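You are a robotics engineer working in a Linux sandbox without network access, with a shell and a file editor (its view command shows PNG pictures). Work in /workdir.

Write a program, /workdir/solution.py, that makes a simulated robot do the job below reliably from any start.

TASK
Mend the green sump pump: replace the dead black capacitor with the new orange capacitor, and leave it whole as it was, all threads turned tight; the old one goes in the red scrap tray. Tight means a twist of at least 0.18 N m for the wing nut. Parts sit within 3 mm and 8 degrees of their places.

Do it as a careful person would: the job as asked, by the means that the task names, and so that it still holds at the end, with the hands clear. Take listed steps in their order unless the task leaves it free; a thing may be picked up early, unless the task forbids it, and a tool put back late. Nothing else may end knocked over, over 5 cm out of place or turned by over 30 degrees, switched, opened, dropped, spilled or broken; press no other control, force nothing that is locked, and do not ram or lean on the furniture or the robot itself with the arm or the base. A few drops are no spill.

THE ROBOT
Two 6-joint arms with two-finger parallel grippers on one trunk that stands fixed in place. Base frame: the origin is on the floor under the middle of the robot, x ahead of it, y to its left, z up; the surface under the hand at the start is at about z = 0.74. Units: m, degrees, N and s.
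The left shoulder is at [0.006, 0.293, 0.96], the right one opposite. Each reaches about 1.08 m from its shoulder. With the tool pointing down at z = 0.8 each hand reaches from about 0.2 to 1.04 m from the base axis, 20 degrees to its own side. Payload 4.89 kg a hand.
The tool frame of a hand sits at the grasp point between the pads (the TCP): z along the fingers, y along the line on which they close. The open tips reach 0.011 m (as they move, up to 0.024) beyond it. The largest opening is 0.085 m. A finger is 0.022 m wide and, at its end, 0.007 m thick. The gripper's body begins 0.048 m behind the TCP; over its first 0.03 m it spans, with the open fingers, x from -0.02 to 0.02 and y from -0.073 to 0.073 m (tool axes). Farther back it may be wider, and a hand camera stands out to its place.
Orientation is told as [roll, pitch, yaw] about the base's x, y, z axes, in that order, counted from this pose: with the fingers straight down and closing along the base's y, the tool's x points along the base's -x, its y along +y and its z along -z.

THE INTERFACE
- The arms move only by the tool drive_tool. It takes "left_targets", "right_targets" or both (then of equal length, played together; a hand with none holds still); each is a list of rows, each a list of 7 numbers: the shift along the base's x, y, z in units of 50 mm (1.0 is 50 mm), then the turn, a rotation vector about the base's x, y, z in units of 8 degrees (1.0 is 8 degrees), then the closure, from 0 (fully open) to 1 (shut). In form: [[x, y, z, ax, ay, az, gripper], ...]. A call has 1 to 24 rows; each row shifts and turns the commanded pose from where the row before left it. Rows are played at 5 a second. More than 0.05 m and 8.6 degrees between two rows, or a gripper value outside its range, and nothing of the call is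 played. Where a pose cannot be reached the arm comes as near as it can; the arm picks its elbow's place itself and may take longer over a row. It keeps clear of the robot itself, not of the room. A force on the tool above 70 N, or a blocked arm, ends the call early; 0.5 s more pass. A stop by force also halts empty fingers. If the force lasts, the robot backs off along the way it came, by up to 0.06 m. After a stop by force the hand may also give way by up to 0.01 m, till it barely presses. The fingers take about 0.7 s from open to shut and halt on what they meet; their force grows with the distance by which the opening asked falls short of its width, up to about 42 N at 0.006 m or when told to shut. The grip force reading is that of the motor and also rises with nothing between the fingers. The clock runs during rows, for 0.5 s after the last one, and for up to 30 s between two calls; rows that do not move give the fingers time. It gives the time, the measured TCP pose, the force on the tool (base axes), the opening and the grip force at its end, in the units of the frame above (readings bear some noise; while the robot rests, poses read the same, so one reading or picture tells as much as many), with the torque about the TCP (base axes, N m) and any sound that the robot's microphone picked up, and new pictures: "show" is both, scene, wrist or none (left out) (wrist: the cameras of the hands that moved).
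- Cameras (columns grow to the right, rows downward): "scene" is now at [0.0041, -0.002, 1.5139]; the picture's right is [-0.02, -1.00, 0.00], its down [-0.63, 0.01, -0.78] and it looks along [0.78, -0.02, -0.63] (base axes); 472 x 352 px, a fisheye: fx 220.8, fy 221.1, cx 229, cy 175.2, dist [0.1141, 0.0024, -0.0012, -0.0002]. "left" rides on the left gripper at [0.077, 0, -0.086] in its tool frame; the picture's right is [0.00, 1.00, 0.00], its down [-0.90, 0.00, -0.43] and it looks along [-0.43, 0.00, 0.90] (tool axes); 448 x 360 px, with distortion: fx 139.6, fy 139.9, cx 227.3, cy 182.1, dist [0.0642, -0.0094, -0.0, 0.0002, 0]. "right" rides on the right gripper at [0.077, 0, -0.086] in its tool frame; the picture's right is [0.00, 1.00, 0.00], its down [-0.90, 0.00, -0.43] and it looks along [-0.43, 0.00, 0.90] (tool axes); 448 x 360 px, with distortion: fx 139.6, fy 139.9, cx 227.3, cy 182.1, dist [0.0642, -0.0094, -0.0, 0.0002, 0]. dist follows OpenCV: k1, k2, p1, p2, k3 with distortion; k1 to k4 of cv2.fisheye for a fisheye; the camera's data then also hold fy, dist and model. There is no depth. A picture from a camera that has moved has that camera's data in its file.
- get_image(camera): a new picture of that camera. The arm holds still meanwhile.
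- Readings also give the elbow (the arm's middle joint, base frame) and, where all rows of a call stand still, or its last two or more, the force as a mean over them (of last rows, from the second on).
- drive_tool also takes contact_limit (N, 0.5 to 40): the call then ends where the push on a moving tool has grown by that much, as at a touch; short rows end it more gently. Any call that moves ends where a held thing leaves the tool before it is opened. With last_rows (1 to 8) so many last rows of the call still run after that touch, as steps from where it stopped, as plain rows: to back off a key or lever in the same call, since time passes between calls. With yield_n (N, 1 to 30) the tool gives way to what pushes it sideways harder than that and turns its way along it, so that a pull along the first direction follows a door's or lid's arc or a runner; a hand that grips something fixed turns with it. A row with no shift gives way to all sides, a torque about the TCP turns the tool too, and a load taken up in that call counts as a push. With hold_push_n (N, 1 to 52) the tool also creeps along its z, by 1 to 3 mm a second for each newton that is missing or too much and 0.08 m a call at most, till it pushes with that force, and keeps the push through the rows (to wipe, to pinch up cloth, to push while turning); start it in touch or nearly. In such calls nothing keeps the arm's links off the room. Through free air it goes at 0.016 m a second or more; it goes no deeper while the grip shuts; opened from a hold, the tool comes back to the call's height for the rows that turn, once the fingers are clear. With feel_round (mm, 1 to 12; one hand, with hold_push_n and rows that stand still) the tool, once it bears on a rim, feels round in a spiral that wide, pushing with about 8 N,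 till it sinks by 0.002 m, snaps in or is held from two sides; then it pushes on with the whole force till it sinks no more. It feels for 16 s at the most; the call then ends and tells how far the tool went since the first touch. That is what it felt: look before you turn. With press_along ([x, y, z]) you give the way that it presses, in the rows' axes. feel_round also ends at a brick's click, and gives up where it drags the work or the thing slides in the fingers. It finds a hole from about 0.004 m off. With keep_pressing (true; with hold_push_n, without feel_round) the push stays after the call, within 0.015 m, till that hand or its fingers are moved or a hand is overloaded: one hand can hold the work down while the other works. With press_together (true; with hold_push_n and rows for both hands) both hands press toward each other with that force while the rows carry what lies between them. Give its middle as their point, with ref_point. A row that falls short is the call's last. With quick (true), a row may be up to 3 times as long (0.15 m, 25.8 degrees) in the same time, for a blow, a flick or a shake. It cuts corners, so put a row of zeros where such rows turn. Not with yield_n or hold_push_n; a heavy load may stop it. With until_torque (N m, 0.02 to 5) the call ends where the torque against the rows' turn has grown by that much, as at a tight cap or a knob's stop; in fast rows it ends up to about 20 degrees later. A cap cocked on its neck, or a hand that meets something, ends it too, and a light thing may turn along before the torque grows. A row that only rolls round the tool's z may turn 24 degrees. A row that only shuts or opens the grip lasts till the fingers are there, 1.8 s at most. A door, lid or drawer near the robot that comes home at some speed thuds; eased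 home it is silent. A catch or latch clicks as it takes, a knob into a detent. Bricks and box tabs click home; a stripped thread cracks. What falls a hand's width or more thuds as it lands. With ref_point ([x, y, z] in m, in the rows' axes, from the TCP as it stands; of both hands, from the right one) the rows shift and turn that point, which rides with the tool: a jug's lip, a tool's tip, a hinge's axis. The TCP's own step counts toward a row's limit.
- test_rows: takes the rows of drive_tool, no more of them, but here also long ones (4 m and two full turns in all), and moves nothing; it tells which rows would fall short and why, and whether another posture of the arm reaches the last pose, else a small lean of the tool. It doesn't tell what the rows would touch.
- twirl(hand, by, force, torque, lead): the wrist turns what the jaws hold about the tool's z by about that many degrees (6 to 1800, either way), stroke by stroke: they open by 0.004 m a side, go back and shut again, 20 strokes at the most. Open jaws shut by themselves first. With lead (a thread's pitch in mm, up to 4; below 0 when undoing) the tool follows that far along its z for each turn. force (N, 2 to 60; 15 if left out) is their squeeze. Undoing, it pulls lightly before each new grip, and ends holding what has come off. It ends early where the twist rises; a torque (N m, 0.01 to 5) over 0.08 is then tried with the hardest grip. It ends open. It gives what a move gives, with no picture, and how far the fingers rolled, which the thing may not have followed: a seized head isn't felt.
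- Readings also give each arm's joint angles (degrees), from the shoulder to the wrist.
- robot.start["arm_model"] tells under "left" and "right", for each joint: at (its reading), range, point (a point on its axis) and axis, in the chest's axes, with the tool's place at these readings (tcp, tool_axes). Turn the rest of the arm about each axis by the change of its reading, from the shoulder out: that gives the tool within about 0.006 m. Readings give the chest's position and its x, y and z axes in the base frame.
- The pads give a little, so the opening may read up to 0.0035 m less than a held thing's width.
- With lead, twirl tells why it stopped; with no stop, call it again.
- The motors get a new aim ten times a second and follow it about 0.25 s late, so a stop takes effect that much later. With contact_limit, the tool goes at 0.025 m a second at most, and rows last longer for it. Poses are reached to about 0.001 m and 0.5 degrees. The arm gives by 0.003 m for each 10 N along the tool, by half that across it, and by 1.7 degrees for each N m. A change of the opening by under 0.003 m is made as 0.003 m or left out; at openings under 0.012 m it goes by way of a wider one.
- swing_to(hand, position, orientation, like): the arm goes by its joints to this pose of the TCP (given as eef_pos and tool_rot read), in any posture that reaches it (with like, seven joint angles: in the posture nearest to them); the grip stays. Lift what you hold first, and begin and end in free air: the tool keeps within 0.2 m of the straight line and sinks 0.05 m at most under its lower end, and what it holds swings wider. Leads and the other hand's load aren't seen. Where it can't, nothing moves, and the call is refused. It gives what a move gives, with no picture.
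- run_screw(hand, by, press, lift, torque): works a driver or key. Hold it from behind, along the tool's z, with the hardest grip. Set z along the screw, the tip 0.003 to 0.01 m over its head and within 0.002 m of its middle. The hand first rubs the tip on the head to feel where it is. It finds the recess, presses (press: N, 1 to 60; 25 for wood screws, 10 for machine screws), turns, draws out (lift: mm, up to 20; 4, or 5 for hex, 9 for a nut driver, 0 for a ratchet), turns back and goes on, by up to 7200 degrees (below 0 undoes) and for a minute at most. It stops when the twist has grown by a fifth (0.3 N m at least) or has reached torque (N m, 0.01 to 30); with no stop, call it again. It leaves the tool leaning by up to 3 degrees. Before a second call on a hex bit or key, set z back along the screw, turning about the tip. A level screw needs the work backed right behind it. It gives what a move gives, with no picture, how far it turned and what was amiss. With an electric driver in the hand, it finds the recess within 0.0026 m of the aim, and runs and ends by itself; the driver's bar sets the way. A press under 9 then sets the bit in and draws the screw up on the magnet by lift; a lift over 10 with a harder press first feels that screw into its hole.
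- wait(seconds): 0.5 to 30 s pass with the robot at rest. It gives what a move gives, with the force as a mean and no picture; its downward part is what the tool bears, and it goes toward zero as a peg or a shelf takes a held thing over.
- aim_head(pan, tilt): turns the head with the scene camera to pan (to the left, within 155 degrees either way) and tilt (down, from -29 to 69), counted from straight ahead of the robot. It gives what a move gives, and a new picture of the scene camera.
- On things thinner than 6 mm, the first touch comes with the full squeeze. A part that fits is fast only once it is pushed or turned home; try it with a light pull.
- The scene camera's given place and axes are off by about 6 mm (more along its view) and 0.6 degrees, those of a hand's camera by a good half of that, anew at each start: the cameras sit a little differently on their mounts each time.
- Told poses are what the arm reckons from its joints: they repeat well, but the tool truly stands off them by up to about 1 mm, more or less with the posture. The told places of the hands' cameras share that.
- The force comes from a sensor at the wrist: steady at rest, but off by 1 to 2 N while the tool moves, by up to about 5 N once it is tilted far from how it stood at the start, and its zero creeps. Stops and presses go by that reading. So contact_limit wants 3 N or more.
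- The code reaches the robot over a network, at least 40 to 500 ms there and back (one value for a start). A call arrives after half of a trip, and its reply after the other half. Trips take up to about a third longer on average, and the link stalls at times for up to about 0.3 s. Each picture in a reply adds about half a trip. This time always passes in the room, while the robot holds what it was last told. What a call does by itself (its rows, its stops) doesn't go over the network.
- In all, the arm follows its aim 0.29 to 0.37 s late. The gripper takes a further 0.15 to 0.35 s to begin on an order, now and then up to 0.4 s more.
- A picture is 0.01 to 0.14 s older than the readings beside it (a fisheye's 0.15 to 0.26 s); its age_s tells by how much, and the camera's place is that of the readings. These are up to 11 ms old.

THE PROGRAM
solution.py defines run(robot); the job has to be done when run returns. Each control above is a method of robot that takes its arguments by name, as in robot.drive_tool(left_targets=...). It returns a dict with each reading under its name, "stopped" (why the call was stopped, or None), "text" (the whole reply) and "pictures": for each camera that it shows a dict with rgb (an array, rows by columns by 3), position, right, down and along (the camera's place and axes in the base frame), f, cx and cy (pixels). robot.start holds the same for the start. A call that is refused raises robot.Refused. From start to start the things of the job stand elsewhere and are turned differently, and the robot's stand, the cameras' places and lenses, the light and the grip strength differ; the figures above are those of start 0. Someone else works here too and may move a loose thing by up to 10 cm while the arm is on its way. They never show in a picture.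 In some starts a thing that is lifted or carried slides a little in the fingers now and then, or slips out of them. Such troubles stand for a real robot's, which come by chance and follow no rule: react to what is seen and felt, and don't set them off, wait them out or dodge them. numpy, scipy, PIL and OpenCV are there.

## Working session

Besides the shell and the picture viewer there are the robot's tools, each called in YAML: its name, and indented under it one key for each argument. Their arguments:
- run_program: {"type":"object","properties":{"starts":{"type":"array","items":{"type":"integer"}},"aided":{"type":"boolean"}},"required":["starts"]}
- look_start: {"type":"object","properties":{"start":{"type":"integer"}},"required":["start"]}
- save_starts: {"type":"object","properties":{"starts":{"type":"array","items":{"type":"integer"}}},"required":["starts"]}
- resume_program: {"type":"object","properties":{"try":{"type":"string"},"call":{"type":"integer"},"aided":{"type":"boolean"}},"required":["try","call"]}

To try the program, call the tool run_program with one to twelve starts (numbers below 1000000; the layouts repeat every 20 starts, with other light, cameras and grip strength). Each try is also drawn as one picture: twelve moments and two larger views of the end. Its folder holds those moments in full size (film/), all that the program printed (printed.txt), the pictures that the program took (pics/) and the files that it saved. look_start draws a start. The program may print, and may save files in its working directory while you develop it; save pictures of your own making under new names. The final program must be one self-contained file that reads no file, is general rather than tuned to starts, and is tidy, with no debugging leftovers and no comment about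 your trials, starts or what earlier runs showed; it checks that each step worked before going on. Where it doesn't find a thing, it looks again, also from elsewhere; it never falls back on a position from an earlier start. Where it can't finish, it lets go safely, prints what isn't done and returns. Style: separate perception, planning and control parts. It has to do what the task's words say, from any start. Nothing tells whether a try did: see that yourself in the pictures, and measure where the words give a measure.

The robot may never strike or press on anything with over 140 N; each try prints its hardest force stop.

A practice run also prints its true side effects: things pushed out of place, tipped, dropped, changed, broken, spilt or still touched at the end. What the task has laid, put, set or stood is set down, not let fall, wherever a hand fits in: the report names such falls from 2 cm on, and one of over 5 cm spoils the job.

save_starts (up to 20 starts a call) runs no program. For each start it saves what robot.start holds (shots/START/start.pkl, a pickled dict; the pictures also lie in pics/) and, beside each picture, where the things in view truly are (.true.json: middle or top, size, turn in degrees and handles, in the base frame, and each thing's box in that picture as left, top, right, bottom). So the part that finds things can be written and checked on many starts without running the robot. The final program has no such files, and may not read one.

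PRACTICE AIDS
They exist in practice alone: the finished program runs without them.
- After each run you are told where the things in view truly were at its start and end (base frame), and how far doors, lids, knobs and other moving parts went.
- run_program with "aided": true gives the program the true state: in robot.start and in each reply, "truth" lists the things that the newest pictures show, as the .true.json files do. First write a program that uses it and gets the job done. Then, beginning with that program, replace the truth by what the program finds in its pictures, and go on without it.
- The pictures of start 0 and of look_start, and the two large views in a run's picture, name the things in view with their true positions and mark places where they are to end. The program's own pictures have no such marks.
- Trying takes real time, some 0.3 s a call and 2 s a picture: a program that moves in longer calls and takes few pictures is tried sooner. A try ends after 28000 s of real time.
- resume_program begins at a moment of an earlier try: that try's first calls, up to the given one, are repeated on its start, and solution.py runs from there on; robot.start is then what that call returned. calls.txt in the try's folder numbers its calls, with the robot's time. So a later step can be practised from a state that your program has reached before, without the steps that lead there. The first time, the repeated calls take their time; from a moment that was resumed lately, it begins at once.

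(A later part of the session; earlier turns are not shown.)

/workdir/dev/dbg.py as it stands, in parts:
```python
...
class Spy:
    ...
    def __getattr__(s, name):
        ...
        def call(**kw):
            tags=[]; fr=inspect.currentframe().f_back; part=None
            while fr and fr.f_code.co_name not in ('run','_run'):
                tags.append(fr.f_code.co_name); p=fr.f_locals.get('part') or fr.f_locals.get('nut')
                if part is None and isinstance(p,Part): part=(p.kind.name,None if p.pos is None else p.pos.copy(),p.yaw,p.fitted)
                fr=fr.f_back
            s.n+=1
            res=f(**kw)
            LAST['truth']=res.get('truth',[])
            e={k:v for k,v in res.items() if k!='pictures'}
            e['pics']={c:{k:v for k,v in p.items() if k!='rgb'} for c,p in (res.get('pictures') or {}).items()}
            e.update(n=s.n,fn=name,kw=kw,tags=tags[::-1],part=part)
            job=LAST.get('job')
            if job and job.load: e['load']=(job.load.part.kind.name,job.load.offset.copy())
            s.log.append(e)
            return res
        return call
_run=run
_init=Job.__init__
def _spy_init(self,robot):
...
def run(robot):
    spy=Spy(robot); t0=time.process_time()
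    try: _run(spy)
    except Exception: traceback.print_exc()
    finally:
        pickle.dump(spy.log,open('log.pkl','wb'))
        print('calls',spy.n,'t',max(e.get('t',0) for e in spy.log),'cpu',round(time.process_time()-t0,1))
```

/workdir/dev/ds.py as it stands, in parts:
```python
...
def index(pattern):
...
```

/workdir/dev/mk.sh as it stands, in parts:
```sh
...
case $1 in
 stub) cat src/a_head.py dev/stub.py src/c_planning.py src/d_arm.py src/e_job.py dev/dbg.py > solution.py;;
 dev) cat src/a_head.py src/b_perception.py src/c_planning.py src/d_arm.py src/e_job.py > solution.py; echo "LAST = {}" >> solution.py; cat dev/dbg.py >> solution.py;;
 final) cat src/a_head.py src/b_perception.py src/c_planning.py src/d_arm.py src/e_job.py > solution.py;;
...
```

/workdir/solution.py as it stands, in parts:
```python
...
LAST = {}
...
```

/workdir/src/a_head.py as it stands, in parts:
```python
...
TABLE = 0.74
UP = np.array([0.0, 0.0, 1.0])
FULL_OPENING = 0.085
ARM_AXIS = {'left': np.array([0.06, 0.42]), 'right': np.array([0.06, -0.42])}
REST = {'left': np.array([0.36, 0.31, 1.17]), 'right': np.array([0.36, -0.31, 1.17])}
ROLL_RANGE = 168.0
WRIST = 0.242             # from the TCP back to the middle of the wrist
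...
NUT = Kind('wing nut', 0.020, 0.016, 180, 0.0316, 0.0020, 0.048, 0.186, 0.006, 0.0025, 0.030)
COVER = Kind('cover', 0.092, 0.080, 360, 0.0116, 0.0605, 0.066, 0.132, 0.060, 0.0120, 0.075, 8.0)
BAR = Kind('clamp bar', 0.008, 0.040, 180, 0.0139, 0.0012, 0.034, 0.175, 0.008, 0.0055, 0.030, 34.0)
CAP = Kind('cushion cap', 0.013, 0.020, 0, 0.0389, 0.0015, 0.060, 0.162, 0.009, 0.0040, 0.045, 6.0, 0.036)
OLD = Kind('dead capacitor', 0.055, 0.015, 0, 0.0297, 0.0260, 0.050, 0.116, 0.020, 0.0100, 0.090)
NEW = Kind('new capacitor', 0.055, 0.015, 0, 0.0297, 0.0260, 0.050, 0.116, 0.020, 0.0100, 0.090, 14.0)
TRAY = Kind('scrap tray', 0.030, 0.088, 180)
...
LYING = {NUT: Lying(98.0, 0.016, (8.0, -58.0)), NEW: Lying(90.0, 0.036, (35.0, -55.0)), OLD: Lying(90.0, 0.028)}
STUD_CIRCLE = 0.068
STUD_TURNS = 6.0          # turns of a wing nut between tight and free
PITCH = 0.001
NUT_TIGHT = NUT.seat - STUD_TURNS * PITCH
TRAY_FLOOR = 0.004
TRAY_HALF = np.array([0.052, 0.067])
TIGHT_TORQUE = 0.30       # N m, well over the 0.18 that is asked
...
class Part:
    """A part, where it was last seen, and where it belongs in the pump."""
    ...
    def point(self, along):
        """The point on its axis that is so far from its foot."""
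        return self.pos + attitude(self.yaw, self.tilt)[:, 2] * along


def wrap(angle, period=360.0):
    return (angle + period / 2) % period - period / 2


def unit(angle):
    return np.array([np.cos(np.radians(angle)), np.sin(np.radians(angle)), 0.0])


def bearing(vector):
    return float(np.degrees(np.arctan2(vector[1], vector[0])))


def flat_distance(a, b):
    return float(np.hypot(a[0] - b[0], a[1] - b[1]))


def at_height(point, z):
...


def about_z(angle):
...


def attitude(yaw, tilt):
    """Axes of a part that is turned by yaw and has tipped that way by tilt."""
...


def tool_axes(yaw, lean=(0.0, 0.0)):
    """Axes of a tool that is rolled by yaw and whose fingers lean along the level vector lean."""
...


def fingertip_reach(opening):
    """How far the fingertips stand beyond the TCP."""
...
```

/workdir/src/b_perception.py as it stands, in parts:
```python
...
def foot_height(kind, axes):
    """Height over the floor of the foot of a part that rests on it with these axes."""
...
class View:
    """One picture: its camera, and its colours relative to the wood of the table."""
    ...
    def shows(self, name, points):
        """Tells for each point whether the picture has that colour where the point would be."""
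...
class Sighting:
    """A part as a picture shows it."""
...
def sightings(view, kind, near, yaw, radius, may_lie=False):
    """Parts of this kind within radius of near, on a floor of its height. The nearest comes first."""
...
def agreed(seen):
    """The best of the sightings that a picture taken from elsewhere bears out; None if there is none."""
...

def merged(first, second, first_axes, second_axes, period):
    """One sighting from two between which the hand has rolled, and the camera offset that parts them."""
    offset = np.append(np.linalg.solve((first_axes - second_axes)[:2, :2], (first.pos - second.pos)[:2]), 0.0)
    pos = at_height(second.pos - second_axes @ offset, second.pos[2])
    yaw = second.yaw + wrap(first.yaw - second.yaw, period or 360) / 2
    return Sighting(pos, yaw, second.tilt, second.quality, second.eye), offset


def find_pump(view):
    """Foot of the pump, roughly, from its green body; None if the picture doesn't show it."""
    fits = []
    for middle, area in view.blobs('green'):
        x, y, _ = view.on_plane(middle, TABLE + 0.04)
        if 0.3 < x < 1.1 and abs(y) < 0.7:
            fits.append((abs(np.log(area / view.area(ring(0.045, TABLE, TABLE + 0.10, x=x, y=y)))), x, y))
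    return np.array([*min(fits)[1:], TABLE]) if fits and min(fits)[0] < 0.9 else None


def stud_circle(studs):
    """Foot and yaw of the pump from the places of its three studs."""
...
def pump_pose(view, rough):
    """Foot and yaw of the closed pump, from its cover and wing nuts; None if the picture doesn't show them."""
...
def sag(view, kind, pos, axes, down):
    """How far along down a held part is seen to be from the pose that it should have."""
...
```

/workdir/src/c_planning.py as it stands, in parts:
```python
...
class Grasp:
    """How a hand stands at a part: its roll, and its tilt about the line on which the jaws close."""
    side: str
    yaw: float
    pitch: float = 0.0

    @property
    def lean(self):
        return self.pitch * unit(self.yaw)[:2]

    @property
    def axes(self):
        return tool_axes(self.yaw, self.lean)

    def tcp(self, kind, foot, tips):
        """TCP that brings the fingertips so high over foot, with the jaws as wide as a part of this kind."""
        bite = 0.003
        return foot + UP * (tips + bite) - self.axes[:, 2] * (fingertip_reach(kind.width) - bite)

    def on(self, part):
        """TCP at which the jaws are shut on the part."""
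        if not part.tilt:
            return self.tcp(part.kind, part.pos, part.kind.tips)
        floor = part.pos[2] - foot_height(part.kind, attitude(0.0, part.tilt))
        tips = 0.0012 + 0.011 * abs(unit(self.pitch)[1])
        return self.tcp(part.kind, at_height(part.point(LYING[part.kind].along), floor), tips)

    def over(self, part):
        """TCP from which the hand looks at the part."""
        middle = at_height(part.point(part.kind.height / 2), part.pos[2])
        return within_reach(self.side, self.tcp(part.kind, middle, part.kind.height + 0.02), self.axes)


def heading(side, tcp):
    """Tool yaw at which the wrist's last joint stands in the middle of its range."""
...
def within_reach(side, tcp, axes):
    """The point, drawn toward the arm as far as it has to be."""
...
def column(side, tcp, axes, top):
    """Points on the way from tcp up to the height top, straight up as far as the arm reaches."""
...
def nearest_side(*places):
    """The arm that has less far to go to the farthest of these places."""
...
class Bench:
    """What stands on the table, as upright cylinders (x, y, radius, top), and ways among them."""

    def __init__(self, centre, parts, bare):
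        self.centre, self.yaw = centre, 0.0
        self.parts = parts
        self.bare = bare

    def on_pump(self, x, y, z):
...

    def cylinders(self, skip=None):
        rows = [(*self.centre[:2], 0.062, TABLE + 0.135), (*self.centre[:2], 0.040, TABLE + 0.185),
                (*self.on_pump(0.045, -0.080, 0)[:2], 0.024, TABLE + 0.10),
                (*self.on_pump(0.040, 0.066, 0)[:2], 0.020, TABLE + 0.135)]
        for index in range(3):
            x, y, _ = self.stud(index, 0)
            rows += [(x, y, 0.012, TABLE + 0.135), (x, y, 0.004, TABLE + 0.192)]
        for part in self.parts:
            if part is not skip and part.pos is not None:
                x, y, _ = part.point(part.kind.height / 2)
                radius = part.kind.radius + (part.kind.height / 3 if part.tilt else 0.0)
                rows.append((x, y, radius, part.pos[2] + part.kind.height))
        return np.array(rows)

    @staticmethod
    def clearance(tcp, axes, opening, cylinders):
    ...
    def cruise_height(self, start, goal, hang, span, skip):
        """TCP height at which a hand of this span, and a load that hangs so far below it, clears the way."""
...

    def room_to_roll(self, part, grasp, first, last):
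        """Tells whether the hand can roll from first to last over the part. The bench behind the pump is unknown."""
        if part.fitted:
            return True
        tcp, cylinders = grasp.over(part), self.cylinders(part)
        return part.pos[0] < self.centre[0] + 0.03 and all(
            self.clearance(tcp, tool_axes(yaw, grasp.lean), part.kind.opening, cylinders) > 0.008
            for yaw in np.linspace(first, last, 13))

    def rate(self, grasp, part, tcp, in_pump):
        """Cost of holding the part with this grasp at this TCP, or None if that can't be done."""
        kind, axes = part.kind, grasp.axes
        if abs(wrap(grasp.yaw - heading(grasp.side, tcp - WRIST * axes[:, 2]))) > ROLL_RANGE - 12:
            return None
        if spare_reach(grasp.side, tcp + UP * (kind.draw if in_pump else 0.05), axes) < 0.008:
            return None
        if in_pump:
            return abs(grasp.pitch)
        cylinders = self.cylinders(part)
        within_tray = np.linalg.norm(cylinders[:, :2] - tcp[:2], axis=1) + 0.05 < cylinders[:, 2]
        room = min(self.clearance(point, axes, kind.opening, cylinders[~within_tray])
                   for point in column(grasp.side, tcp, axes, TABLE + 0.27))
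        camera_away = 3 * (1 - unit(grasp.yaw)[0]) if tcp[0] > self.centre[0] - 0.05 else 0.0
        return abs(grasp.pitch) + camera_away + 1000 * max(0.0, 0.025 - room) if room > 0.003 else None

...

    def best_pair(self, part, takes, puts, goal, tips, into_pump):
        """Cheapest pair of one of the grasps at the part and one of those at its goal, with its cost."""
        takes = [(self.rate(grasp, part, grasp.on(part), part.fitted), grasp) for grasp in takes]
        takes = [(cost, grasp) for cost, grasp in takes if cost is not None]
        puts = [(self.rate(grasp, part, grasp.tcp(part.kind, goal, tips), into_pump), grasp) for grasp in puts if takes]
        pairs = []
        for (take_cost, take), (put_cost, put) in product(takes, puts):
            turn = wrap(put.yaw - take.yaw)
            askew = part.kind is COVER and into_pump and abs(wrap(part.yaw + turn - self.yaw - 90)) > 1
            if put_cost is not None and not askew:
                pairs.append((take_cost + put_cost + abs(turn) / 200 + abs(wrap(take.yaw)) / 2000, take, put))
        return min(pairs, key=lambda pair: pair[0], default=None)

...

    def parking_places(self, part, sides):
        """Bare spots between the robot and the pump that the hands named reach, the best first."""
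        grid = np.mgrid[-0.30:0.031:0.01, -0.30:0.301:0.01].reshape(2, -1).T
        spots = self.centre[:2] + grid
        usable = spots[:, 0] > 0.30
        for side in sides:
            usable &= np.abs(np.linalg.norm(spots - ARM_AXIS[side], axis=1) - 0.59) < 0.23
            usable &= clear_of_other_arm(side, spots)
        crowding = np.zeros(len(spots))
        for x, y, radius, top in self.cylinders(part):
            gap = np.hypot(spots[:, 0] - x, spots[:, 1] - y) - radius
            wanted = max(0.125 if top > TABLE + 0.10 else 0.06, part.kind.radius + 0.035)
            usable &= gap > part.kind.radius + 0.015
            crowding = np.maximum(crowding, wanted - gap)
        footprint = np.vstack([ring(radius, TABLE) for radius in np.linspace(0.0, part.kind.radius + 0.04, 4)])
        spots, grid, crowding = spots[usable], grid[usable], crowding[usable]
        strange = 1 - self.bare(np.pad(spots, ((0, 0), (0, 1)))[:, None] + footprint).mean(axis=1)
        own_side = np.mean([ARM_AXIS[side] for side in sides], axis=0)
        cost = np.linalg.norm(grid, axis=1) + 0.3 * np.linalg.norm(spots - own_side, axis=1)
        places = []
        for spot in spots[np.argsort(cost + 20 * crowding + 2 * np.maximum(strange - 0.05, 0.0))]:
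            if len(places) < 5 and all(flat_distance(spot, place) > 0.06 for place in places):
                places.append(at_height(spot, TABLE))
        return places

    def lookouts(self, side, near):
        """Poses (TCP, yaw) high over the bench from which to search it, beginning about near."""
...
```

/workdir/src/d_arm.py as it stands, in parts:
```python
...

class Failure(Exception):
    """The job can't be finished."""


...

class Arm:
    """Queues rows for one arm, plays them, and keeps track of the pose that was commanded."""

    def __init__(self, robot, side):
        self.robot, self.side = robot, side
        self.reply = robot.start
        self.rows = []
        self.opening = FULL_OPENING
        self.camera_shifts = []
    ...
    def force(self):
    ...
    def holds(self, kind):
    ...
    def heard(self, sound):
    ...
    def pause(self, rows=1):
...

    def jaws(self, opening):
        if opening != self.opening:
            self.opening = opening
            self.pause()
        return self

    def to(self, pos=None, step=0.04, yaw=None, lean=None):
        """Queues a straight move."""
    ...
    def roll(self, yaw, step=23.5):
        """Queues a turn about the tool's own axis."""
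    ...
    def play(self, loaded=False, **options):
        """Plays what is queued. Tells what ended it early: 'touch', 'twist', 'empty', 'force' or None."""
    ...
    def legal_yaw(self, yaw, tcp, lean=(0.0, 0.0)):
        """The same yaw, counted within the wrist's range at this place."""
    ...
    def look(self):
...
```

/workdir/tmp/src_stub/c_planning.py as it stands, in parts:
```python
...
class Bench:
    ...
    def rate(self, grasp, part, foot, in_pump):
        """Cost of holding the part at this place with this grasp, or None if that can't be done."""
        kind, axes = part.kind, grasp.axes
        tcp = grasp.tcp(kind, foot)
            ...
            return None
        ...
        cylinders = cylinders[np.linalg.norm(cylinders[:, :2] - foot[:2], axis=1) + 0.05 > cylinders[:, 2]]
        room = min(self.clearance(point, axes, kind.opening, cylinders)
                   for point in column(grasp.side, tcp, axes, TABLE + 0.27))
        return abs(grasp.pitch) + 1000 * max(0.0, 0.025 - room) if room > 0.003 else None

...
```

```bash
cd /workdir; python3 - <<'E'
s=open('src/c_planning.py').read()
s=s.replace('''    def tcp(self, kind, foot, tips):
        """TCP that brings the fingertips so high over foot, with the jaws as wide as a part of this kind."""
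        bite = 0.003
        return foot + UP * (tips + bite) - self.axes[:, 2] * (fingertip_reach(kind.width) - bite)
''','''    @property
    def corner(self):
        """How much lower than its middle the corner of a fingertip is."""
        return 0.011 * abs(unit(self.pitch)[1])

    def tcp(self, width, foot, tips):
        """TCP that brings the fingertips so high over foot, when the jaws are so wide."""
        bite = 0.003
        return foot + UP * (tips + bite) - self.axes[:, 2] * (fingertip_reach(width) - bite)
''')
s=s.replace("return self.tcp(part.kind, part.pos, part.kind.tips)","return self.tcp(part.kind.width, part.pos, part.kind.tips)")
s=s.replace('''        tips = 0.0012 + 0.011 * abs(unit(self.pitch)[1])
        return self.tcp(part.kind, at_height(part.point(LYING[part.kind].along), floor), tips)''','''        return self.tcp(part.kind.width, at_height(part.point(LYING[part.kind].along), floor), 0.0012 + self.corner)''')
s=s.replace('''        middle = at_height(part.point(part.kind.height / 2), part.pos[2])
        return within_reach(self.side, self.tcp(part.kind, middle, part.kind.height + 0.02), self.axes)

''','''        tcp = self.tcp(part.kind.width, at_height(part.middle, part.pos[2]), part.kind.height + 0.02)
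        return within_reach(self.side, tcp, self.axes)


@dataclass(frozen=True)
class Route:
    """The grasps with which a part is taken up and put at its goal."""
    take: Grasp
    put: Grasp
    goal: np.ndarray
    cost: float


def first(options):
    return next(filter(None, options), None)

''')
s=s.replace('''    def __init__(self, centre, parts, bare):
        self.centre, self.yaw = centre, 0.0
        self.parts = parts
        self.bare = bare
''','''    def __init__(self, centre, parts, tray):
        self.centre, self.yaw = centre, 0.0
        self.parts, self.tray = parts, tray
        self.views = []
''')
s=s.replace('''    def cylinders(self, skip=None):''','''    def in_tray(self, point):
        tray = self.tray
        return tray.pos is not None and bool(np.all(np.abs(about_z(-tray.yaw) @ (point - tray.pos))[:2] < TRAY_HALF))

    def floor(self, point):
        return at_height(point, TABLE + (TRAY_FLOOR if self.in_tray(point) else 0.0))

    def cylinders(self, skip):''')
s=s.replace('''                x, y, _ = part.point(part.kind.height / 2)
''','''                x, y, _ = part.middle
''')
s=s.replace('''        return np.array(rows)

    @staticmethod''','''        if self.tray.pos is not None:
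            rim = [(x, y) for x, y in product(np.linspace(-1, 1, 9), repeat=2) if max(abs(x), abs(y)) == 1]
            rim = self.tray.pos[:2] + (np.array(rim) * TRAY_HALF) @ about_z(self.tray.yaw)[:2, :2].T
            rows += [(x, y, 0.006, TABLE + TRAY.height) for x, y in rim] + [(*self.tray.pos[:2], 0.06, 0.0)]
        return np.array(rows)

    @staticmethod''')
s=s.replace('''        within_tray = np.linalg.norm(cylinders[:, :2] - tcp[:2], axis=1) + 0.05 < cylinders[:, 2]
        room = min(self.clearance(point, axes, kind.opening, cylinders[~within_tray])
''','''        room = min(self.clearance(point, axes, kind.opening, cylinders)
''')
s=s.replace("def room_to_roll(self, part, grasp, first, last):","def room_to_roll(self, part, grasp, start, end):").replace("from first to last over the part. The bench behind the pump is unknown.","from start to end over the part. The bench behind the pump is unknown.").replace("np.linspace(first, last, 13)","np.linspace(start, end, 13)")
a=s.index("    def best_pair("); b=s.index("    def parking_places(")
s=s[:a]+'''    def rated(self, part, grasps):
        """Those of the grasps with which the part can be taken up, with their costs."""
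        costs = [(self.rate(grasp, part, grasp.on(part), part.fitted), grasp) for grasp in grasps]
        return [(cost, grasp) for cost, grasp in costs if cost is not None]

    def best_route(self, part, takes, puts, goal, tips, into_pump=False):
        """Cheapest route from one of the rated grasps takes to one of the grasps puts; None if there is none."""
        routes = []
        for put in puts if takes else ():
            put_cost = self.rate(put, part, put.tcp(part.kind.width, goal, tips), into_pump)
            for take_cost, take in takes if put_cost is not None else ():
                turn = wrap(put.yaw - take.yaw)
                if part.kind is not COVER or not into_pump or abs(wrap(part.yaw + turn - self.yaw - 90)) < 90:
                    cost = take_cost + put_cost + abs(turn) / 200 + abs(wrap(take.yaw)) / 2000
                    routes.append(Route(take, put, goal, cost))
        return min(routes, key=lambda route: route.cost, default=None)

    def plan_transfer(self, side, part, goal, max_pitch, into_pump=False):
        """Route on which the part keeps its tilt, with the hand as upright as can be."""
        best = None
        take_yaws = self.yaws(part, part.fitted)
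        put_yaws = self.yaws(part, True) if into_pump else take_yaws[0] + np.arange(0.0, 360.0, 15.0)
        for pitch in sorted(np.arange(-max_pitch, max_pitch + 0.1, 1.5), key=abs):
            if best and best.cost <= 2 * abs(pitch):
                break
            takes = self.rated(part, [Grasp(side, yaw, pitch) for yaw in take_yaws])
            puts = [Grasp(side, yaw, pitch) for yaw in put_yaws]
            route = self.best_route(part, takes, puts, goal, 0.0 if part.tilt else part.kind.tips, into_pump)
            if route and (best is None or route.cost < best.cost):
                best = route
        return best

    def plan_righting(self, side, part, goal):
        """Route on which a lying part is stood up again."""
        if not part.tilt or not LYING[part.kind].pitches:
            return None
        down, up = LYING[part.kind].pitches
        takes = self.rated(part, [Grasp(side, part.yaw + 180, down)])
        puts = [Grasp(side, heading(side, goal) + turn, up) for turn in (-90, 90, -70, 70, -50, 50)]
        return self.best_route(part, takes, puts, goal, LYING[part.kind].along)

    def plan_parking(self, part, sides, next_side):
        """Route by which one of these arms brings the part to where the next one can take it, upright if it may be."""
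        options = [(side, place) for side in sides for place in self.parking_places(part, {side, next_side})]
        return (first(self.plan_righting(side, part, place) for side, place in options)
                or first(self.plan_transfer(side, part, place, 12.0 if part.fitted else 24.0) for side, place in options))

    def plan_set_down(self, part, grasp, places):
        """Route to the first of these places that a part which is held with this grasp can be brought to."""
        puts = [Grasp(grasp.side, grasp.yaw + turn, grasp.pitch) for turn in np.arange(0.0, 360.0, 15.0)]
        tips = 0.0 if part.tilt else part.kind.tips
        return first(self.best_route(part, [(0.0, grasp)], puts, place, tips) for place in places)

    def pump_grasp(self, side, part):
        """The most upright grasp with which the hand reaches a part in the pump."""
        yaws = sorted(self.yaws(part, True), key=lambda yaw: abs(wrap(yaw - heading(side, part.home))))
        for pitch, yaw in product(np.arange(0.0, 18.1, 1.5), yaws):
            grasp = Grasp(side, yaw, pitch)
            if self.rate(grasp, part, grasp.tcp(part.kind.width, part.home, part.kind.tips), True) is not None:
                return grasp
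        raise Failure(f'the {part.kind.name} is out of reach')

'''+s[b:]
s=s.replace('''        strange = 1 - self.bare(np.pad(spots, ((0, 0), (0, 1)))[:, None] + footprint).mean(axis=1)
''','''        points = np.pad(spots, ((0, 0), (0, 1)))[:, None] + footprint
        strange = 1 - np.any([view.shows('wood', points) for view in self.views], axis=0).mean(axis=1)
''')
open('src/c_planning.py','w').write(s)

s=open('src/a_head.py').read()
s=s.replace('''        return self.pos + attitude(self.yaw, self.tilt)[:, 2] * along
''','''        return self.pos + attitude(self.yaw, self.tilt)[:, 2] * along

    @property
    def middle(self):
        return self.point(self.kind.height / 2)

    def adopt(self, sighting):
        self.pos, self.yaw, self.tilt = sighting.pos, sighting.yaw, sighting.tilt


class Failure(Exception):
    """The job can't be finished."""


class Mishap(Exception):
    """A step went wrong and may be tried again."""
''')
open('src/a_head.py','w').write(s)
s=open('src/d_arm.py').read()
a=s.index("class Failure"); b=s.index("class Arm")
open('src/d_arm.py','w').write(s[:a]+s[b:])
s=open('src/b_perception.py').read()
a=s.index("def merged("); b=s.index("def find_pump(")
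s=s[:a]+'''def merged(looks, period):
    """One sighting from two (sighting, tool axes) between which the hand has rolled, and the camera's offset."""
    (one, one_axes), (other, other_axes) = looks
    offset = np.append(np.linalg.solve((one_axes - other_axes)[:2, :2], (one.pos - other.pos)[:2]), 0.0)
    pos = at_height(other.pos - other_axes @ offset, other.pos[2])
    yaw = other.yaw + wrap(one.yaw - other.yaw, period or 360) / 2
    return Sighting(pos, yaw, other.tilt, other.quality, other.eye), offset


'''+s[b:]
open('src/b_perception.py','w').write(s)
E
cat > src/e_job.py <<'E'


# ======================================================================================
# Control: the steps of the job
# ======================================================================================

ATTEMPTS = 7              # at one step
FORK_GAP = 0.008          # jaws this far apart drive the wings and leave the nut free to climb
FORK_TIPS = 0.0135
FORK_SLACK = 12.0
FORK_OPEN = 0.040
NUDGES = [(0.0, 0.0)] + [tuple(radius * unit(angle)[:2]) for radius, angles in
                         ((0.0009, (0, 180, 90, 270)), (0.0013, (45, 225, 135, 315)), (0.0021, range(0, 360, 45)))
                         for angle in angles]


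@dataclass
class Load:
    """A part in the fingers: the grasp that took it, and its foot and axes in the tool's frame."""
    part: Part
    grasp: Grasp
    offset: np.ndarray
    axes: np.ndarray


class Job:
    def __init__(self, robot):
        self.robot = robot
        self.arms = {side: Arm(robot, side) for side in ARM_AXIS}
        self.bench = self.main = self.load = None
        self.arm = self.arms['left']
        self.nuts = [Part(NUT, fitted=True) for _ in range(3)]
        self.cover, self.bar, self.cap, self.old = (Part(kind, fitted=True) for kind in (COVER, BAR, CAP, OLD))
        self.new, self.tray = Part(NEW), Part(TRAY)
        self.parts = [*self.nuts, self.cover, self.bar, self.cap, self.old, self.new]
        self.decoys = []

    def steps(self):
        """The job in the order of the pump's leaflet, as (name, method, part)."""
        nuts = list(enumerate(self.nuts, 1))
        return [('find the pump, the new capacitor and the tray', self.survey, None),
                *((f'take off wing nut {number}', self.remove, nut) for number, nut in nuts),
                *((f'take off the {part.kind.name}', self.remove, part) for part in (self.cover, self.bar, self.cap)),
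                ('put the dead capacitor in the tray', self.scrap, self.old),
                *((f'fit the {part.kind.name}', self.refit, part) for part in (self.new, self.cap, self.bar, self.cover)),
                *((f'fit and tighten wing nut {number}', self.refit, nut) for number, nut in nuts),
                ('check that the dead capacitor is in the tray', self.check_tray, self.old)]

    # ---------------------------------------------------------------- moving about

    def use(self, side):
        """Goes on with that arm, once the other one is out of its way."""
        if side != self.arm.side:
            self.rest()
            self.arm = self.arms[side]
        return self.arm

    def rest(self):
        self.travel(REST[self.arm.side], 0.0)

    def travel(self, tcp, yaw, lean=(0.0, 0.0), opening=None):
        """Moves to a pose by way of a height that clears everything between."""
        arm, load = self.arm, self.load
        hang, span = max(0.03, load.offset[2] if load else 0.0), 0.11
        if max(np.linalg.norm(lean), np.linalg.norm(arm.lean)) > 30:
            hang, span = hang + 0.06, 0.26
        step, roll_step = (0.03, 14.0) if load else (0.045, 23.5)
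        yaw = arm.legal_yaw(yaw, tcp, lean)
        top = self.bench.cruise_height(arm.aim, tcp, hang, span, load and load.part) if self.bench else tcp[2]
        start_axes, goal_axes = tool_axes(arm.yaw, arm.lean), tool_axes(yaw, lean)
        for point in column(arm.side, arm.aim, start_axes, top)[1:]:
            arm.to(point, step)
        descent = column(arm.side, tcp, goal_axes, top)[::-1]
        middles = [heading(arm.side, point - WRIST * axes[:, 2]) for point, axes in ((arm.aim, start_axes), (tcp, goal_axes))]
        arm.roll(float(np.clip(yaw, max(middles) - ROLL_RANGE, min(middles) + ROLL_RANGE)), roll_step)
        if opening is not None:
            arm.jaws(opening)
        arm.pause().to(descent[0], step, lean=lean).roll(yaw, roll_step).pause()
        for point in descent[1:]:
            arm.to(point, step)
        self.expect_free(arm.pause().play())
        if np.linalg.norm(arm.pos - tcp) > 0.002:
            self.expect_free(arm.to(tcp, 0.02, yaw, lean).pause().play())
            if np.linalg.norm(arm.pos - tcp) > 0.004:
                raise Mishap('the arm fell short of its goal')

    def rise(self, height):
        arm = self.arm
        self.expect_free(arm.to(within_reach(arm.side, arm.aim + UP * height, arm.axes), 0.012).pause().play())

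    def expect_free(self, stop):
        if self.load and (stop == 'empty' or not self.arm.holds(self.load.part.kind)):
            raise Mishap(f'the {self.load.part.kind.name} left the fingers')
        if stop and stop != 'empty':
            raise Mishap('the hand met something on its way')

    def lower(self, tcp, limit, beyond=0.0, careful=()):
        """Goes down to tcp, and so far beyond it, slowly at the heights careful. Tells whether it touched."""
        arm = self.arm
        bottom = tcp[2] - beyond
        arm.to(at_height(tcp, arm.aim[2]))
        while arm.aim[2] > bottom + 1e-6:
            near = any(-0.004 < arm.aim[2] - tcp[2] - height < 0.008 for height in careful)
            arm.to(at_height(tcp, max(bottom, arm.aim[2] - (0.0012 if near else 0.004))))
        stop = arm.pause().play(contact_limit=limit)
        self.expect_free(None if stop == 'touch' else stop)
        return stop == 'touch'

    # ---------------------------------------------------------------- looking

    def survey(self, _):
        """Finds the pump and measures its wing nuts, then finds the new capacitor and the tray."""
        for side in ARM_AXIS:
            self.use(side)
        self.rest()
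        views = self.find_closed_pump()
        bench = self.bench
        self.main = nearest_side(*(nut.home for nut in self.nuts))
        self.use(self.main)
        for nut in self.nuts:
            self.measure(nut, bench.pump_grasp(self.main, nut), views)
        studs = [nut.pos for nut in self.nuts]
        self.place_pump(*stud_circle(studs))
        for nut, stud in zip(self.nuts, studs):
            nut.pos, nut.home = stud, at_height(stud, TABLE + NUT.seat)
        bench.views = views
        for part in (self.new, self.tray):
            best = agreed([seen for view in views for seen in sightings(view, part.kind, bench.centre, 0.0, 0.42)])
            if best:
                part.adopt(best)
            else:
                self.search(part, bench.centre)

    def find_closed_pump(self):
        """Looks for the pump with the head, and then from above. Gives the views that were taken."""
        views = []
        for pan, tilt in ((0, 48), (30, 48), (-30, 48), (0, 30), (0, 65)):
            views.append(View(self.robot.aim_head(pan=pan, tilt=tilt)['pictures']['scene']))
            rough = find_pump(views[-1])
            if rough is None:
                continue
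            self.bench = Bench(rough, self.parts, self.tray)
            arm = self.use(nearest_side(rough + (STUD_CIRCLE, 0.0, 0.0)))
            for aside, yaw in ((0.0, 0.0), (0.05, 40.0), (-0.05, -40.0)):
                self.travel(within_reach(arm.side, rough + (0.0, aside, 0.31), tool_axes(0.0)), yaw, opening=FULL_OPENING)
                views.append(arm.look())
                pose = pump_pose(views[-1], rough)
                if pose:
                    self.place_pump(*pose)
                    return views
            self.rest()
        raise Failure('the pump was not found')

    def place_pump(self, centre, yaw):
        bench = self.bench
        bench.centre, bench.yaw = centre, yaw
        for part in self.parts:
            part.home = bench.stud(self.nuts.index(part), NUT.seat) if part.kind is NUT else centre + UP * part.kind.seat
            if part.fitted and part.kind is NUT:
                part.pos = at_height(part.home, TABLE + NUT_TIGHT + PITCH * min(part.turns, STUD_TURNS))
            elif part.fitted:
                part.pos, part.yaw = part.home, yaw + 90

    def spot(self, view, part, near, radius):
        """Sightings of the part about near, without those of its like and those that have proved false."""
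        others = [other.pos for other in self.parts if other is not part and other.kind is part.kind]
        others += [place for kind, place in self.decoys if kind is part.kind]
        return [seen for seen in sightings(view, part.kind, near, part.yaw, radius, may_lie=near[2] < TABLE + 0.05)
                if all(flat_distance(seen.pos, place) > 0.02 for place in others)]

    def sight(self, part, near, radius):
        """Takes a picture, and the part's pose from it. Tells whether it shows the part about near."""
        seen = first(self.spot(self.arm.look(), part, near, radius))
        if seen:
            part.adopt(seen)
        return seen is not None

    def measure(self, part, grasp, views=None):
        """Looks closely at a part, where there is room from two sides, so that the camera's offset cancels.

        Tells whether the part is still about where it was thought to be.
        """
        arm = self.arm
        grasp = grasp if abs(grasp.pitch) < 25 else Grasp(grasp.side, grasp.yaw)
        tcp = grasp.over(part)
        end = arm.legal_yaw(grasp.yaw, tcp, grasp.lean)
        start = arm.legal_yaw(end + 180, tcp, grasp.lean)
        yaws = [start, end] if self.bench.room_to_roll(part, grasp, start, end) else [end]
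        self.travel(tcp, yaws[0], grasp.lean, part.kind.opening)
        near, radius = (part.pos, 0.015) if part.fitted else (self.bench.floor(part.middle), 0.15)
        looks = []
        for yaw in yaws:
            if yaw != yaws[0]:
                self.expect_free(arm.roll(yaw).pause(2).play())
            view = arm.look()
            if views is not None:
                views.append(view)
            seen = first(self.spot(view, part, near, radius))
            if seen:
                looks.append((seen, arm.axes))
        if not looks:
            raise Mishap(f'the {part.kind.name} is not where it was')
        before = part.middle
        part.adopt(max((seen for seen, _ in looks), key=lambda seen: seen.quality))
        if len(looks) == 2 and looks[0][0].tilt == looks[1][0].tilt:
            seen, offset = merged(looks, 360 if part.tilt else part.kind.period)
            if np.linalg.norm(arm.camera_shift - offset) < 0.009:
                part.adopt(seen)
                arm.camera_shifts.append(arm.camera_shift - offset)
        return flat_distance(part.middle, before) < 0.015

    def search(self, part, near):
        """Looks the bench over from above, ever farther from near, till two pictures agree on the part."""
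        seen = []
        for number, (tcp, yaw) in enumerate(self.bench.lookouts(self.arm.side, near)):
            self.travel(tcp, yaw, opening=None if self.load else FULL_OPENING)
            seen += self.spot(self.arm.look(), part, at_height(near, TABLE), min(0.2 + 0.03 * number, 0.45))
            if agreed(seen):
                part.adopt(agreed(seen))
                return
        raise Failure(f'the {part.kind.name} was not found')

    def load_sag(self):
        arm, load = self.arm, self.load
        return sag(arm.look(), load.part.kind, arm.pos + arm.axes @ load.offset, arm.axes @ load.axes, -UP)

    # ---------------------------------------------------------------- handling parts

    def grip(self, part, grasp):
        """Lowers the open jaws around a part and shuts them on it."""
        arm, kind, tcp = self.arm, part.kind, grasp.on(part)
        yaw = arm.legal_yaw(grasp.yaw, tcp, grasp.lean)
        if abs(yaw - arm.yaw) > 20 or np.linalg.norm(grasp.lean - arm.lean) > 10 or flat_distance(tcp, arm.pos) > 0.03:
            self.travel(grasp.over(part), yaw, grasp.lean)
        self.expect_free(arm.jaws(kind.opening).to(at_height(tcp, arm.aim[2]), yaw=yaw, lean=grasp.lean).play())
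        if self.lower(tcp, 5.0):
            raise Mishap(f'the fingers met something above the {kind.name}')
        arm.jaws(kind.squeeze).pause(2).play(loaded=True)
        if not arm.holds(kind):
            raise Mishap(f'the fingers did not close on the {kind.name}')
        axes = attitude(grasp.yaw + 180 * round(wrap(part.yaw - grasp.yaw) / 180), part.tilt)
        self.load = Load(part, grasp, arm.axes.T @ (part.pos - arm.pos) * (1, 0, 1), grasp.axes.T @ axes)

    def lift(self):
        """Draws the held part straight up, clear of where it sat."""
        arm, part = self.arm, self.load.part
        start = arm.aim
        arm.to(start + UP * min(0.012, part.kind.entry + 0.006), 0.003)
        arm.to(start + UP * (part.kind.draw if part.fitted else 0.03), 0.012)
        part.fitted = False
        self.expect_free(arm.play())

    def take(self, part, plan):
        """Measures a part and grips it, on the route that plan() gives. Gives that route, or None."""
        route = plan()
        for _ in range(5):
            if route is None:
                return None
            self.use(route.take.side)
            settled = part.fitted or self.measure(part, route.take)
            route = route if part.fitted else plan()
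            if settled and route and route.take.side == self.arm.side:
                self.grip(part, route.take)
                return route
        raise Mishap(f'the {part.kind.name} did not keep still')

    def carry(self, route, height):
        """Brings the held part that high over its goal. Gives the TCP at which it would rest there."""
        load, grasp = self.load, route.put
        axes = grasp.axes @ load.axes
        foot = route.goal + UP * foot_height(load.part.kind, axes) - axes[:, 2] * (0.5, 0.5, 0.0) * load.part.kind.height
        tcp = foot - grasp.axes @ load.offset
        self.travel(tcp + UP * height, grasp.yaw, grasp.lean)
        return tcp

    def release(self, place):
        """Opens the jaws and draws them up off the part."""
        arm, load, self.load = self.arm, self.load, None
        part = load.part
        part.pos, part.yaw, part.tilt = place, bearing(arm.axes @ load.axes[:, 1]) - 90, 0.0
        arm.jaws(part.kind.opening).pause().play()
        self.rise(part.kind.height - part.kind.tips + 0.02)

    def set_down(self, route):
        part = self.load.part
        if route is None:
            raise Failure(f'no place was found for the {part.kind.name}')
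        tcp = self.carry(route, 0.03)
        if not self.lower(tcp, 6.0 if part.kind is COVER else 3.5, beyond=0.012, careful=[0.0]):
            raise Mishap(f'the {part.kind.name} found nothing to stand on')
        self.release(route.goal)
        if not self.sight(part, route.goal, 0.045):
            raise Mishap(f'the {part.kind.name} is not where it was set down')

    def put_aside(self):
        """Sets the held part down on a free spot."""
        part, grasp = self.load.part, self.load.grasp
        self.set_down(self.bench.plan_set_down(part, grasp, self.bench.parking_places(part, {grasp.side, self.main})))

    def park(self, part, next_side):
        """Brings a part to a free spot at which that arm can take it up."""
        sides = [self.main] if part.fitted else sorted(ARM_AXIS, key=lambda side: side != nearest_side(part.pos))
        route = self.take(part, lambda: self.bench.plan_parking(part, sides, next_side))
        if route is None:
            raise Failure(f'no way was found to move the {part.kind.name}')
        self.lift()
        self.set_down(route)

    def fetch(self, part, plan, side):
        """Grips a part on the route that plan() gives. Where there is none, it first parks the part for that arm."""
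        for _ in range(4):
            route = self.take(part, plan)
            if route:
                return route
            self.park(part, side)
        raise Failure(f'no way was found to bring the {part.kind.name} to its place')

    def feel_in(self, tcp):
        """Lowers the held part into its seat, and feels around for the way in if it bears on a rim."""
        arm, kind = self.arm, self.load.part.kind
        free_force = arm.force
        for nudge in NUDGES:
            goal = tcp + (*nudge, 0.0)
            for _ in range(4):
                touched = self.lower(goal, 6.0 if kind is COVER else 4.0, beyond=0.007, careful=[kind.entry, 0.0])
                if not touched and not kind.squeeze:
                    raise Mishap(f'the {kind.name} found no seat')
                if arm.pos[2] - tcp[2] < kind.play:
                    return
                push = (arm.force - free_force)[:2]
                if np.linalg.norm(push) < 1.0:
                    break
                goal = at_height(arm.pos[:2] + push / np.linalg.norm(push) * 0.0007, tcp[2])
            self.expect_free(arm.to(at_height(arm.aim, tcp[2] + kind.entry + 0.003), 0.004).play())
        raise Mishap(f'the {kind.name} did not go in')

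    def touch_top(self, part, grasp):
        """Lowers the shut fingers on a part in the pump, and notes its height. Tells whether it is there."""
        top = grasp.tcp(0.0, part.home, part.kind.height + grasp.corner)
        self.arm.jaws(0.0).play()
        there = self.lower(top, 4.0, beyond=0.005, careful=[0.002]) and self.arm.pos[2] > top[2] - 0.0025
        if there:
            part.pos = part.home + UP * (self.arm.pos[2] - top[2])
        return there

    def press_home(self, part, grasp):
        """Pushes a part into its seat, and checks that it is there; the clamp bar has to snap."""
        arm, kind = self.arm, part.kind
        free_force = arm.force[2]
        if not self.touch_top(part, grasp):
            raise Mishap(f'the {kind.name} is not in the pump')
        start, snapped = arm.pos[2], False
        for _ in range(16 if part.pos[2] - part.home[2] < kind.entry - 0.001 else 0):
            arm.to(arm.aim - UP * 0.002, 0.001).pause().play(loaded=True)
            snapped = arm.heard('snap')
            if snapped or arm.force[2] - free_force > kind.press:
                break
        sunk = start - arm.pos[2]
        part.pos = part.pos - UP * sunk
        self.rise(arm.pos[2] - arm.aim[2] + 0.02)
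        if part.pos[2] - part.home[2] > 0.002 or (kind is BAR and not snapped and sunk < 0.0009):
            raise Mishap(f'the {kind.name} did not go home')
        part.pos = part.home

    # ---------------------------------------------------------------- wing nuts

    @staticmethod
    def fork(nut, grasp, turns_out):
        """TCP that brings the jaws to the height of the wings of a nut that is so many turns out."""
        foot = at_height(nut.home, TABLE + NUT_TIGHT + PITCH * np.clip(turns_out, 0.0, STUD_TURNS - 1))
        return grasp.tcp(NUT.width, foot, FORK_TIPS)

    def stroke(self, yaw, step=23.5, torque=None):
        """Rolls to this yaw with the wings between the jaws. Tells whether a rising twist ended it."""
        options = {'until_torque': torque} if torque else {}
        for _ in range(4):
            stop = self.arm.jaws(FORK_GAP).roll(yaw, step).pause().play(loaded=True, contact_limit=12.0, **options)
            if stop in ('twist', None):
                return stop == 'twist'
            if stop != 'empty':
                raise Mishap('the hand met something at a wing nut')
        return False

    def wind_back(self, tcp, yaw, lean, opening=FORK_OPEN):
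        """Opens the jaws and rolls them round the standing nut."""
        self.expect_free(self.arm.jaws(opening).roll(yaw).to(tcp, lean=lean).play())

    def unscrew(self, nut):
        """Turns a wing nut off its thread, and lifts it off the stud."""
        arm, grasp = self.use(self.main), self.bench.pump_grasp(self.main, nut)
        low, high = heading(arm.side, nut.home) + np.array([-ROLL_RANGE, ROLL_RANGE])
        self.travel(grasp.over(nut), low + (nut.yaw + 90 - low) % 180, grasp.lean, FORK_OPEN)
        if not self.spot(arm.look(), nut, nut.pos, 0.006):
            raise Mishap('a wing nut is not where it was')
        if self.lower(self.fork(nut, grasp, nut.turns), 5.0):
            raise Mishap('the fingers met something above a wing nut')
        wings = arm.yaw
        if nut.turns == 0:
            self.stroke(arm.yaw + 35, 7.0)
        for extra in range(8):
            to_go = max(0.0, (STUD_TURNS - 0.3 + extra / 2 - nut.turns) * 360)
            to_go += (grasp.yaw + 90 - wings - to_go + 1) % 180 - 1
            while to_go > 1:
                if wings > high - FORK_SLACK - 1:
                    wings -= 360
                    self.wind_back(self.fork(nut, grasp, nut.turns + 0.5), low, grasp.lean)
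                end = max(low, min(high, wings + to_go + FORK_SLACK))
                if self.stroke(end, torque=0.25):
                    raise Mishap('a wing nut jams')
                turned, wings = end - FORK_SLACK - wings, end - FORK_SLACK
                to_go -= turned
                nut.turns += turned / 360
            self.wind_back(arm.aim, arm.legal_yaw(grasp.yaw, nut.home), grasp.lean, NUT.opening)
            nut.pos, nut.yaw = nut.home, grasp.yaw
            self.grip(nut, grasp)
            stop = arm.to(arm.aim + UP * 0.009, 0.002).play(contact_limit=7.0)
            if stop != 'touch':
                self.expect_free(stop)
                self.lift()
                return
            self.load = None
            wings = low + (wings - low) % 180
            arm.jaws(NUT.opening).to(self.fork(nut, grasp, nut.turns), 0.01).roll(wings).play()
        raise Failure('a wing nut does not come off')

    def tighten(self, nut, grasp):
        """Runs a nut that sits on its stud down the thread, and turns it till the twist is high enough."""
        arm = self.arm
        low, high = heading(arm.side, nut.home) + np.array([-ROLL_RANGE, ROLL_RANGE])
        self.load, nut.pos, nut.turns = None, nut.home, STUD_TURNS
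        arm.jaws(NUT.opening).pause().play()
        arm.to(self.fork(nut, grasp, STUD_TURNS), 0.01).roll(high - (high - arm.yaw - 90) % 180).pause().play()
        zero, creep = arm.twist, 0.0
        while arm.twist - zero < TIGHT_TORQUE:
            if nut.turns < -4:
                nut.turns = STUD_TURNS
                raise Mishap('a wing nut turns without drawing tight')
            if arm.yaw < low + 1:
                back = 180.0 if creep > 0 else 2 * ROLL_RANGE
                self.wind_back(self.fork(nut, grasp, nut.turns - 0.5), arm.yaw + back, grasp.lean)
                nut.turns -= (-back % 180) / 360
            before = arm.yaw
            if creep > 0 or arm.twist - zero > 0.1:
                self.stroke(max(low, before - 5), 2.5)
                creep -= 5
            elif self.stroke(low, 23.5 if nut.turns > 2 else 14.0, 0.12):
                creep = 60.0
            nut.turns -= (before - arm.yaw) / 360
        if nut.turns > 1.5:
            raise Mishap('a wing nut drew tight too soon')
        nut.pos, nut.turns = at_height(nut.home, TABLE + NUT_TIGHT), 0.0
        arm.jaws(FORK_OPEN).pause().play()
        self.expect_free(arm.to(grasp.over(nut), 0.012).pause().play())

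    # ---------------------------------------------------------------- the steps

    def remove(self, part):
        if part.fitted and part.kind is NUT:
            self.unscrew(part)
            self.put_aside()
        elif part.fitted:
            self.park(part, self.main)

    def refit(self, part):
        """Puts a part into the pump and makes it fast. One that went in badly is taken out first."""
        self.remove(part)
        bench, kind = self.bench, part.kind

        def plan():
            pitch = 18.0 if kind is NUT else 6.0
            return None if part.tilt else bench.plan_transfer(self.main, part, part.home, pitch, into_pump=True)

        route = self.fetch(part, plan, self.main)
        before = self.load_sag()
        self.lift()
        tcp = self.carry(route, kind.entry + 0.016)
        slide = self.load_sag() - before
        self.feel_in(tcp + UP * slide if slide > 0.003 and kind is not BAR else tcp)
        part.fitted = True
        if kind is NUT:
            self.tighten(part, route.put)
        else:
            self.release(part.home)
            self.press_home(part, route.put)

    def find_tray(self):
        if not self.sight(self.tray, self.tray.pos, 0.15):
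            self.search(self.tray, self.tray.pos)

    def scrap(self, old):
        """Sets the dead capacitor down in the middle of the tray."""
        bench = self.bench
        if bench.in_tray(old.middle):
            return

        def plan():
            sides = [self.main] if old.fitted else sorted(ARM_AXIS, key=lambda side: side != self.arm.side)
            goal = bench.floor(self.tray.pos)
            return first(bench.plan_transfer(side, old, goal, 6.0 if old.fitted else 24.0) for side in sides)

        route = self.fetch(old, plan, nearest_side(self.tray.pos))
        self.lift()
        self.carry(route, 0.09)
        self.find_tray()
        route = bench.plan_set_down(old, route.put, [bench.floor(self.tray.pos)])
        if route is None:
            raise Mishap('the tray is out of reach')
        self.set_down(route)
        if not bench.in_tray(old.middle):
            raise Mishap('the dead capacitor is not in the tray')

    def check_tray(self, old):
        self.scrap(old)
        arm = self.use(nearest_side(self.tray.pos))
        self.travel(within_reach(arm.side, self.tray.pos + UP * 0.13, tool_axes(0.0)), 0.0, opening=FULL_OPENING)
        self.find_tray()
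        if not self.sight(old, self.bench.floor(self.tray.pos), 0.07) or not self.bench.in_tray(old.middle):
            raise Mishap('the dead capacitor is not seen in the tray')

    # ---------------------------------------------------------------- when something goes wrong

    def persist(self, step, part):
        for attempt in range(ATTEMPTS):
            try:
                if attempt:
                    self.recover(part)
                return step(part)
            except Mishap as mishap:
                print(f'Trouble: {mishap}.')
        raise Failure('the trouble keeps coming back')

    def free_hand(self):
        """Sets down what the hand still holds, or draws the open jaws away. Tells whether it held something."""
        arm = self.arm
        if self.load and arm.holds(self.load.part.kind):
            self.lift()
            self.put_aside()
            return True
        self.load = None
        arm.jaws(max(arm.width + 0.008, FORK_OPEN)).pause().play()
        self.rise(0.04)
        return False

    def recover(self, part):
        """Frees the hand, and finds out where the part now is."""
        last_seen = self.arm.pos
        if self.free_hand() or part is None:
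            return
        if part.fitted or flat_distance(last_seen, part.home) < 0.10:
            part.fitted = self.sits_in_pump(part)
        if not part.fitted:
            self.search(part, last_seen)

    def sits_in_pump(self, part):
        self.use(self.main)
        grasp = self.bench.pump_grasp(self.main, part)
        if part.kind is NUT:
            part.pos, part.tilt = at_height(part.home, TABLE + NUT_TIGHT + PITCH * np.clip(part.turns, 0, STUD_TURNS)), 0.0
            self.travel(grasp.over(part), grasp.yaw, grasp.lean, NUT.opening)
            return self.sight(part, part.pos, 0.008)
        part.pos, part.tilt = part.home + UP * part.kind.entry, 0.0
        self.travel(grasp.over(part), grasp.yaw, grasp.lean)
        there = self.touch_top(part, grasp)
        self.rise(0.02)
        return there

    def withdraw(self):
        """Leaves the hand empty and out of the way, as far as that can be done."""
        for action in [self.free_hand] * 2 * bool(self.load) + [self.free_hand, self.rest]:
            try:
                action()
            except (Mishap, Failure, self.robot.Refused) as trouble:
                print(f'Trouble: {trouble}.')


def run(robot):
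    job = Job(robot)
    steps = job.steps()
    for done, (_, step, part) in enumerate(steps):
        try:
            job.persist(step, part)
        except (Failure, robot.Refused) as trouble:
            print(f'Stopped: {trouble}. Not done: ' + '; '.join(name for name, _, _ in steps[done:]) + '.')
            break
    else:
        print('The pump is mended.')
    job.withdraw()
E
python3 - <<'E'
s=open('/workdir/src/d_arm.py').read()
s=s.replace('''    def jaws(self, opening):
        if opening != self.opening:''','''    def jaws(self, opening):
        opening = min(opening, FULL_OPENING)
        if opening != self.opening:''')
open('/workdir/src/d_arm.py','w').write(s)
s=open('/workdir/dev/dbg.py').read()
s=s.replace("p=fr.f_locals.get('part') or fr.f_locals.get('nut')","p=fr.f_locals.get('part') or fr.f_locals.get('nut') or fr.f_locals.get('old')")
s=s.replace("p.yaw,p.fitted)","p.yaw,p.fitted,p.tilt)")
s=s.replace("_run=run\n","""_print=print
def print(*a): _print(*a, f"[n{LAST['spy'].n}]" if 'spy' in LAST else '')
_run=run
""").replace("spy=Spy(robot);","spy=LAST['spy']=Spy(robot);")
open('/workdir/dev/dbg.py','w').write(s)
E
dev/mk.sh dev; python3 -m pyflakes solution.py 2>&1 | head
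```

```text
built
python3.13: No module named pyflakes
```

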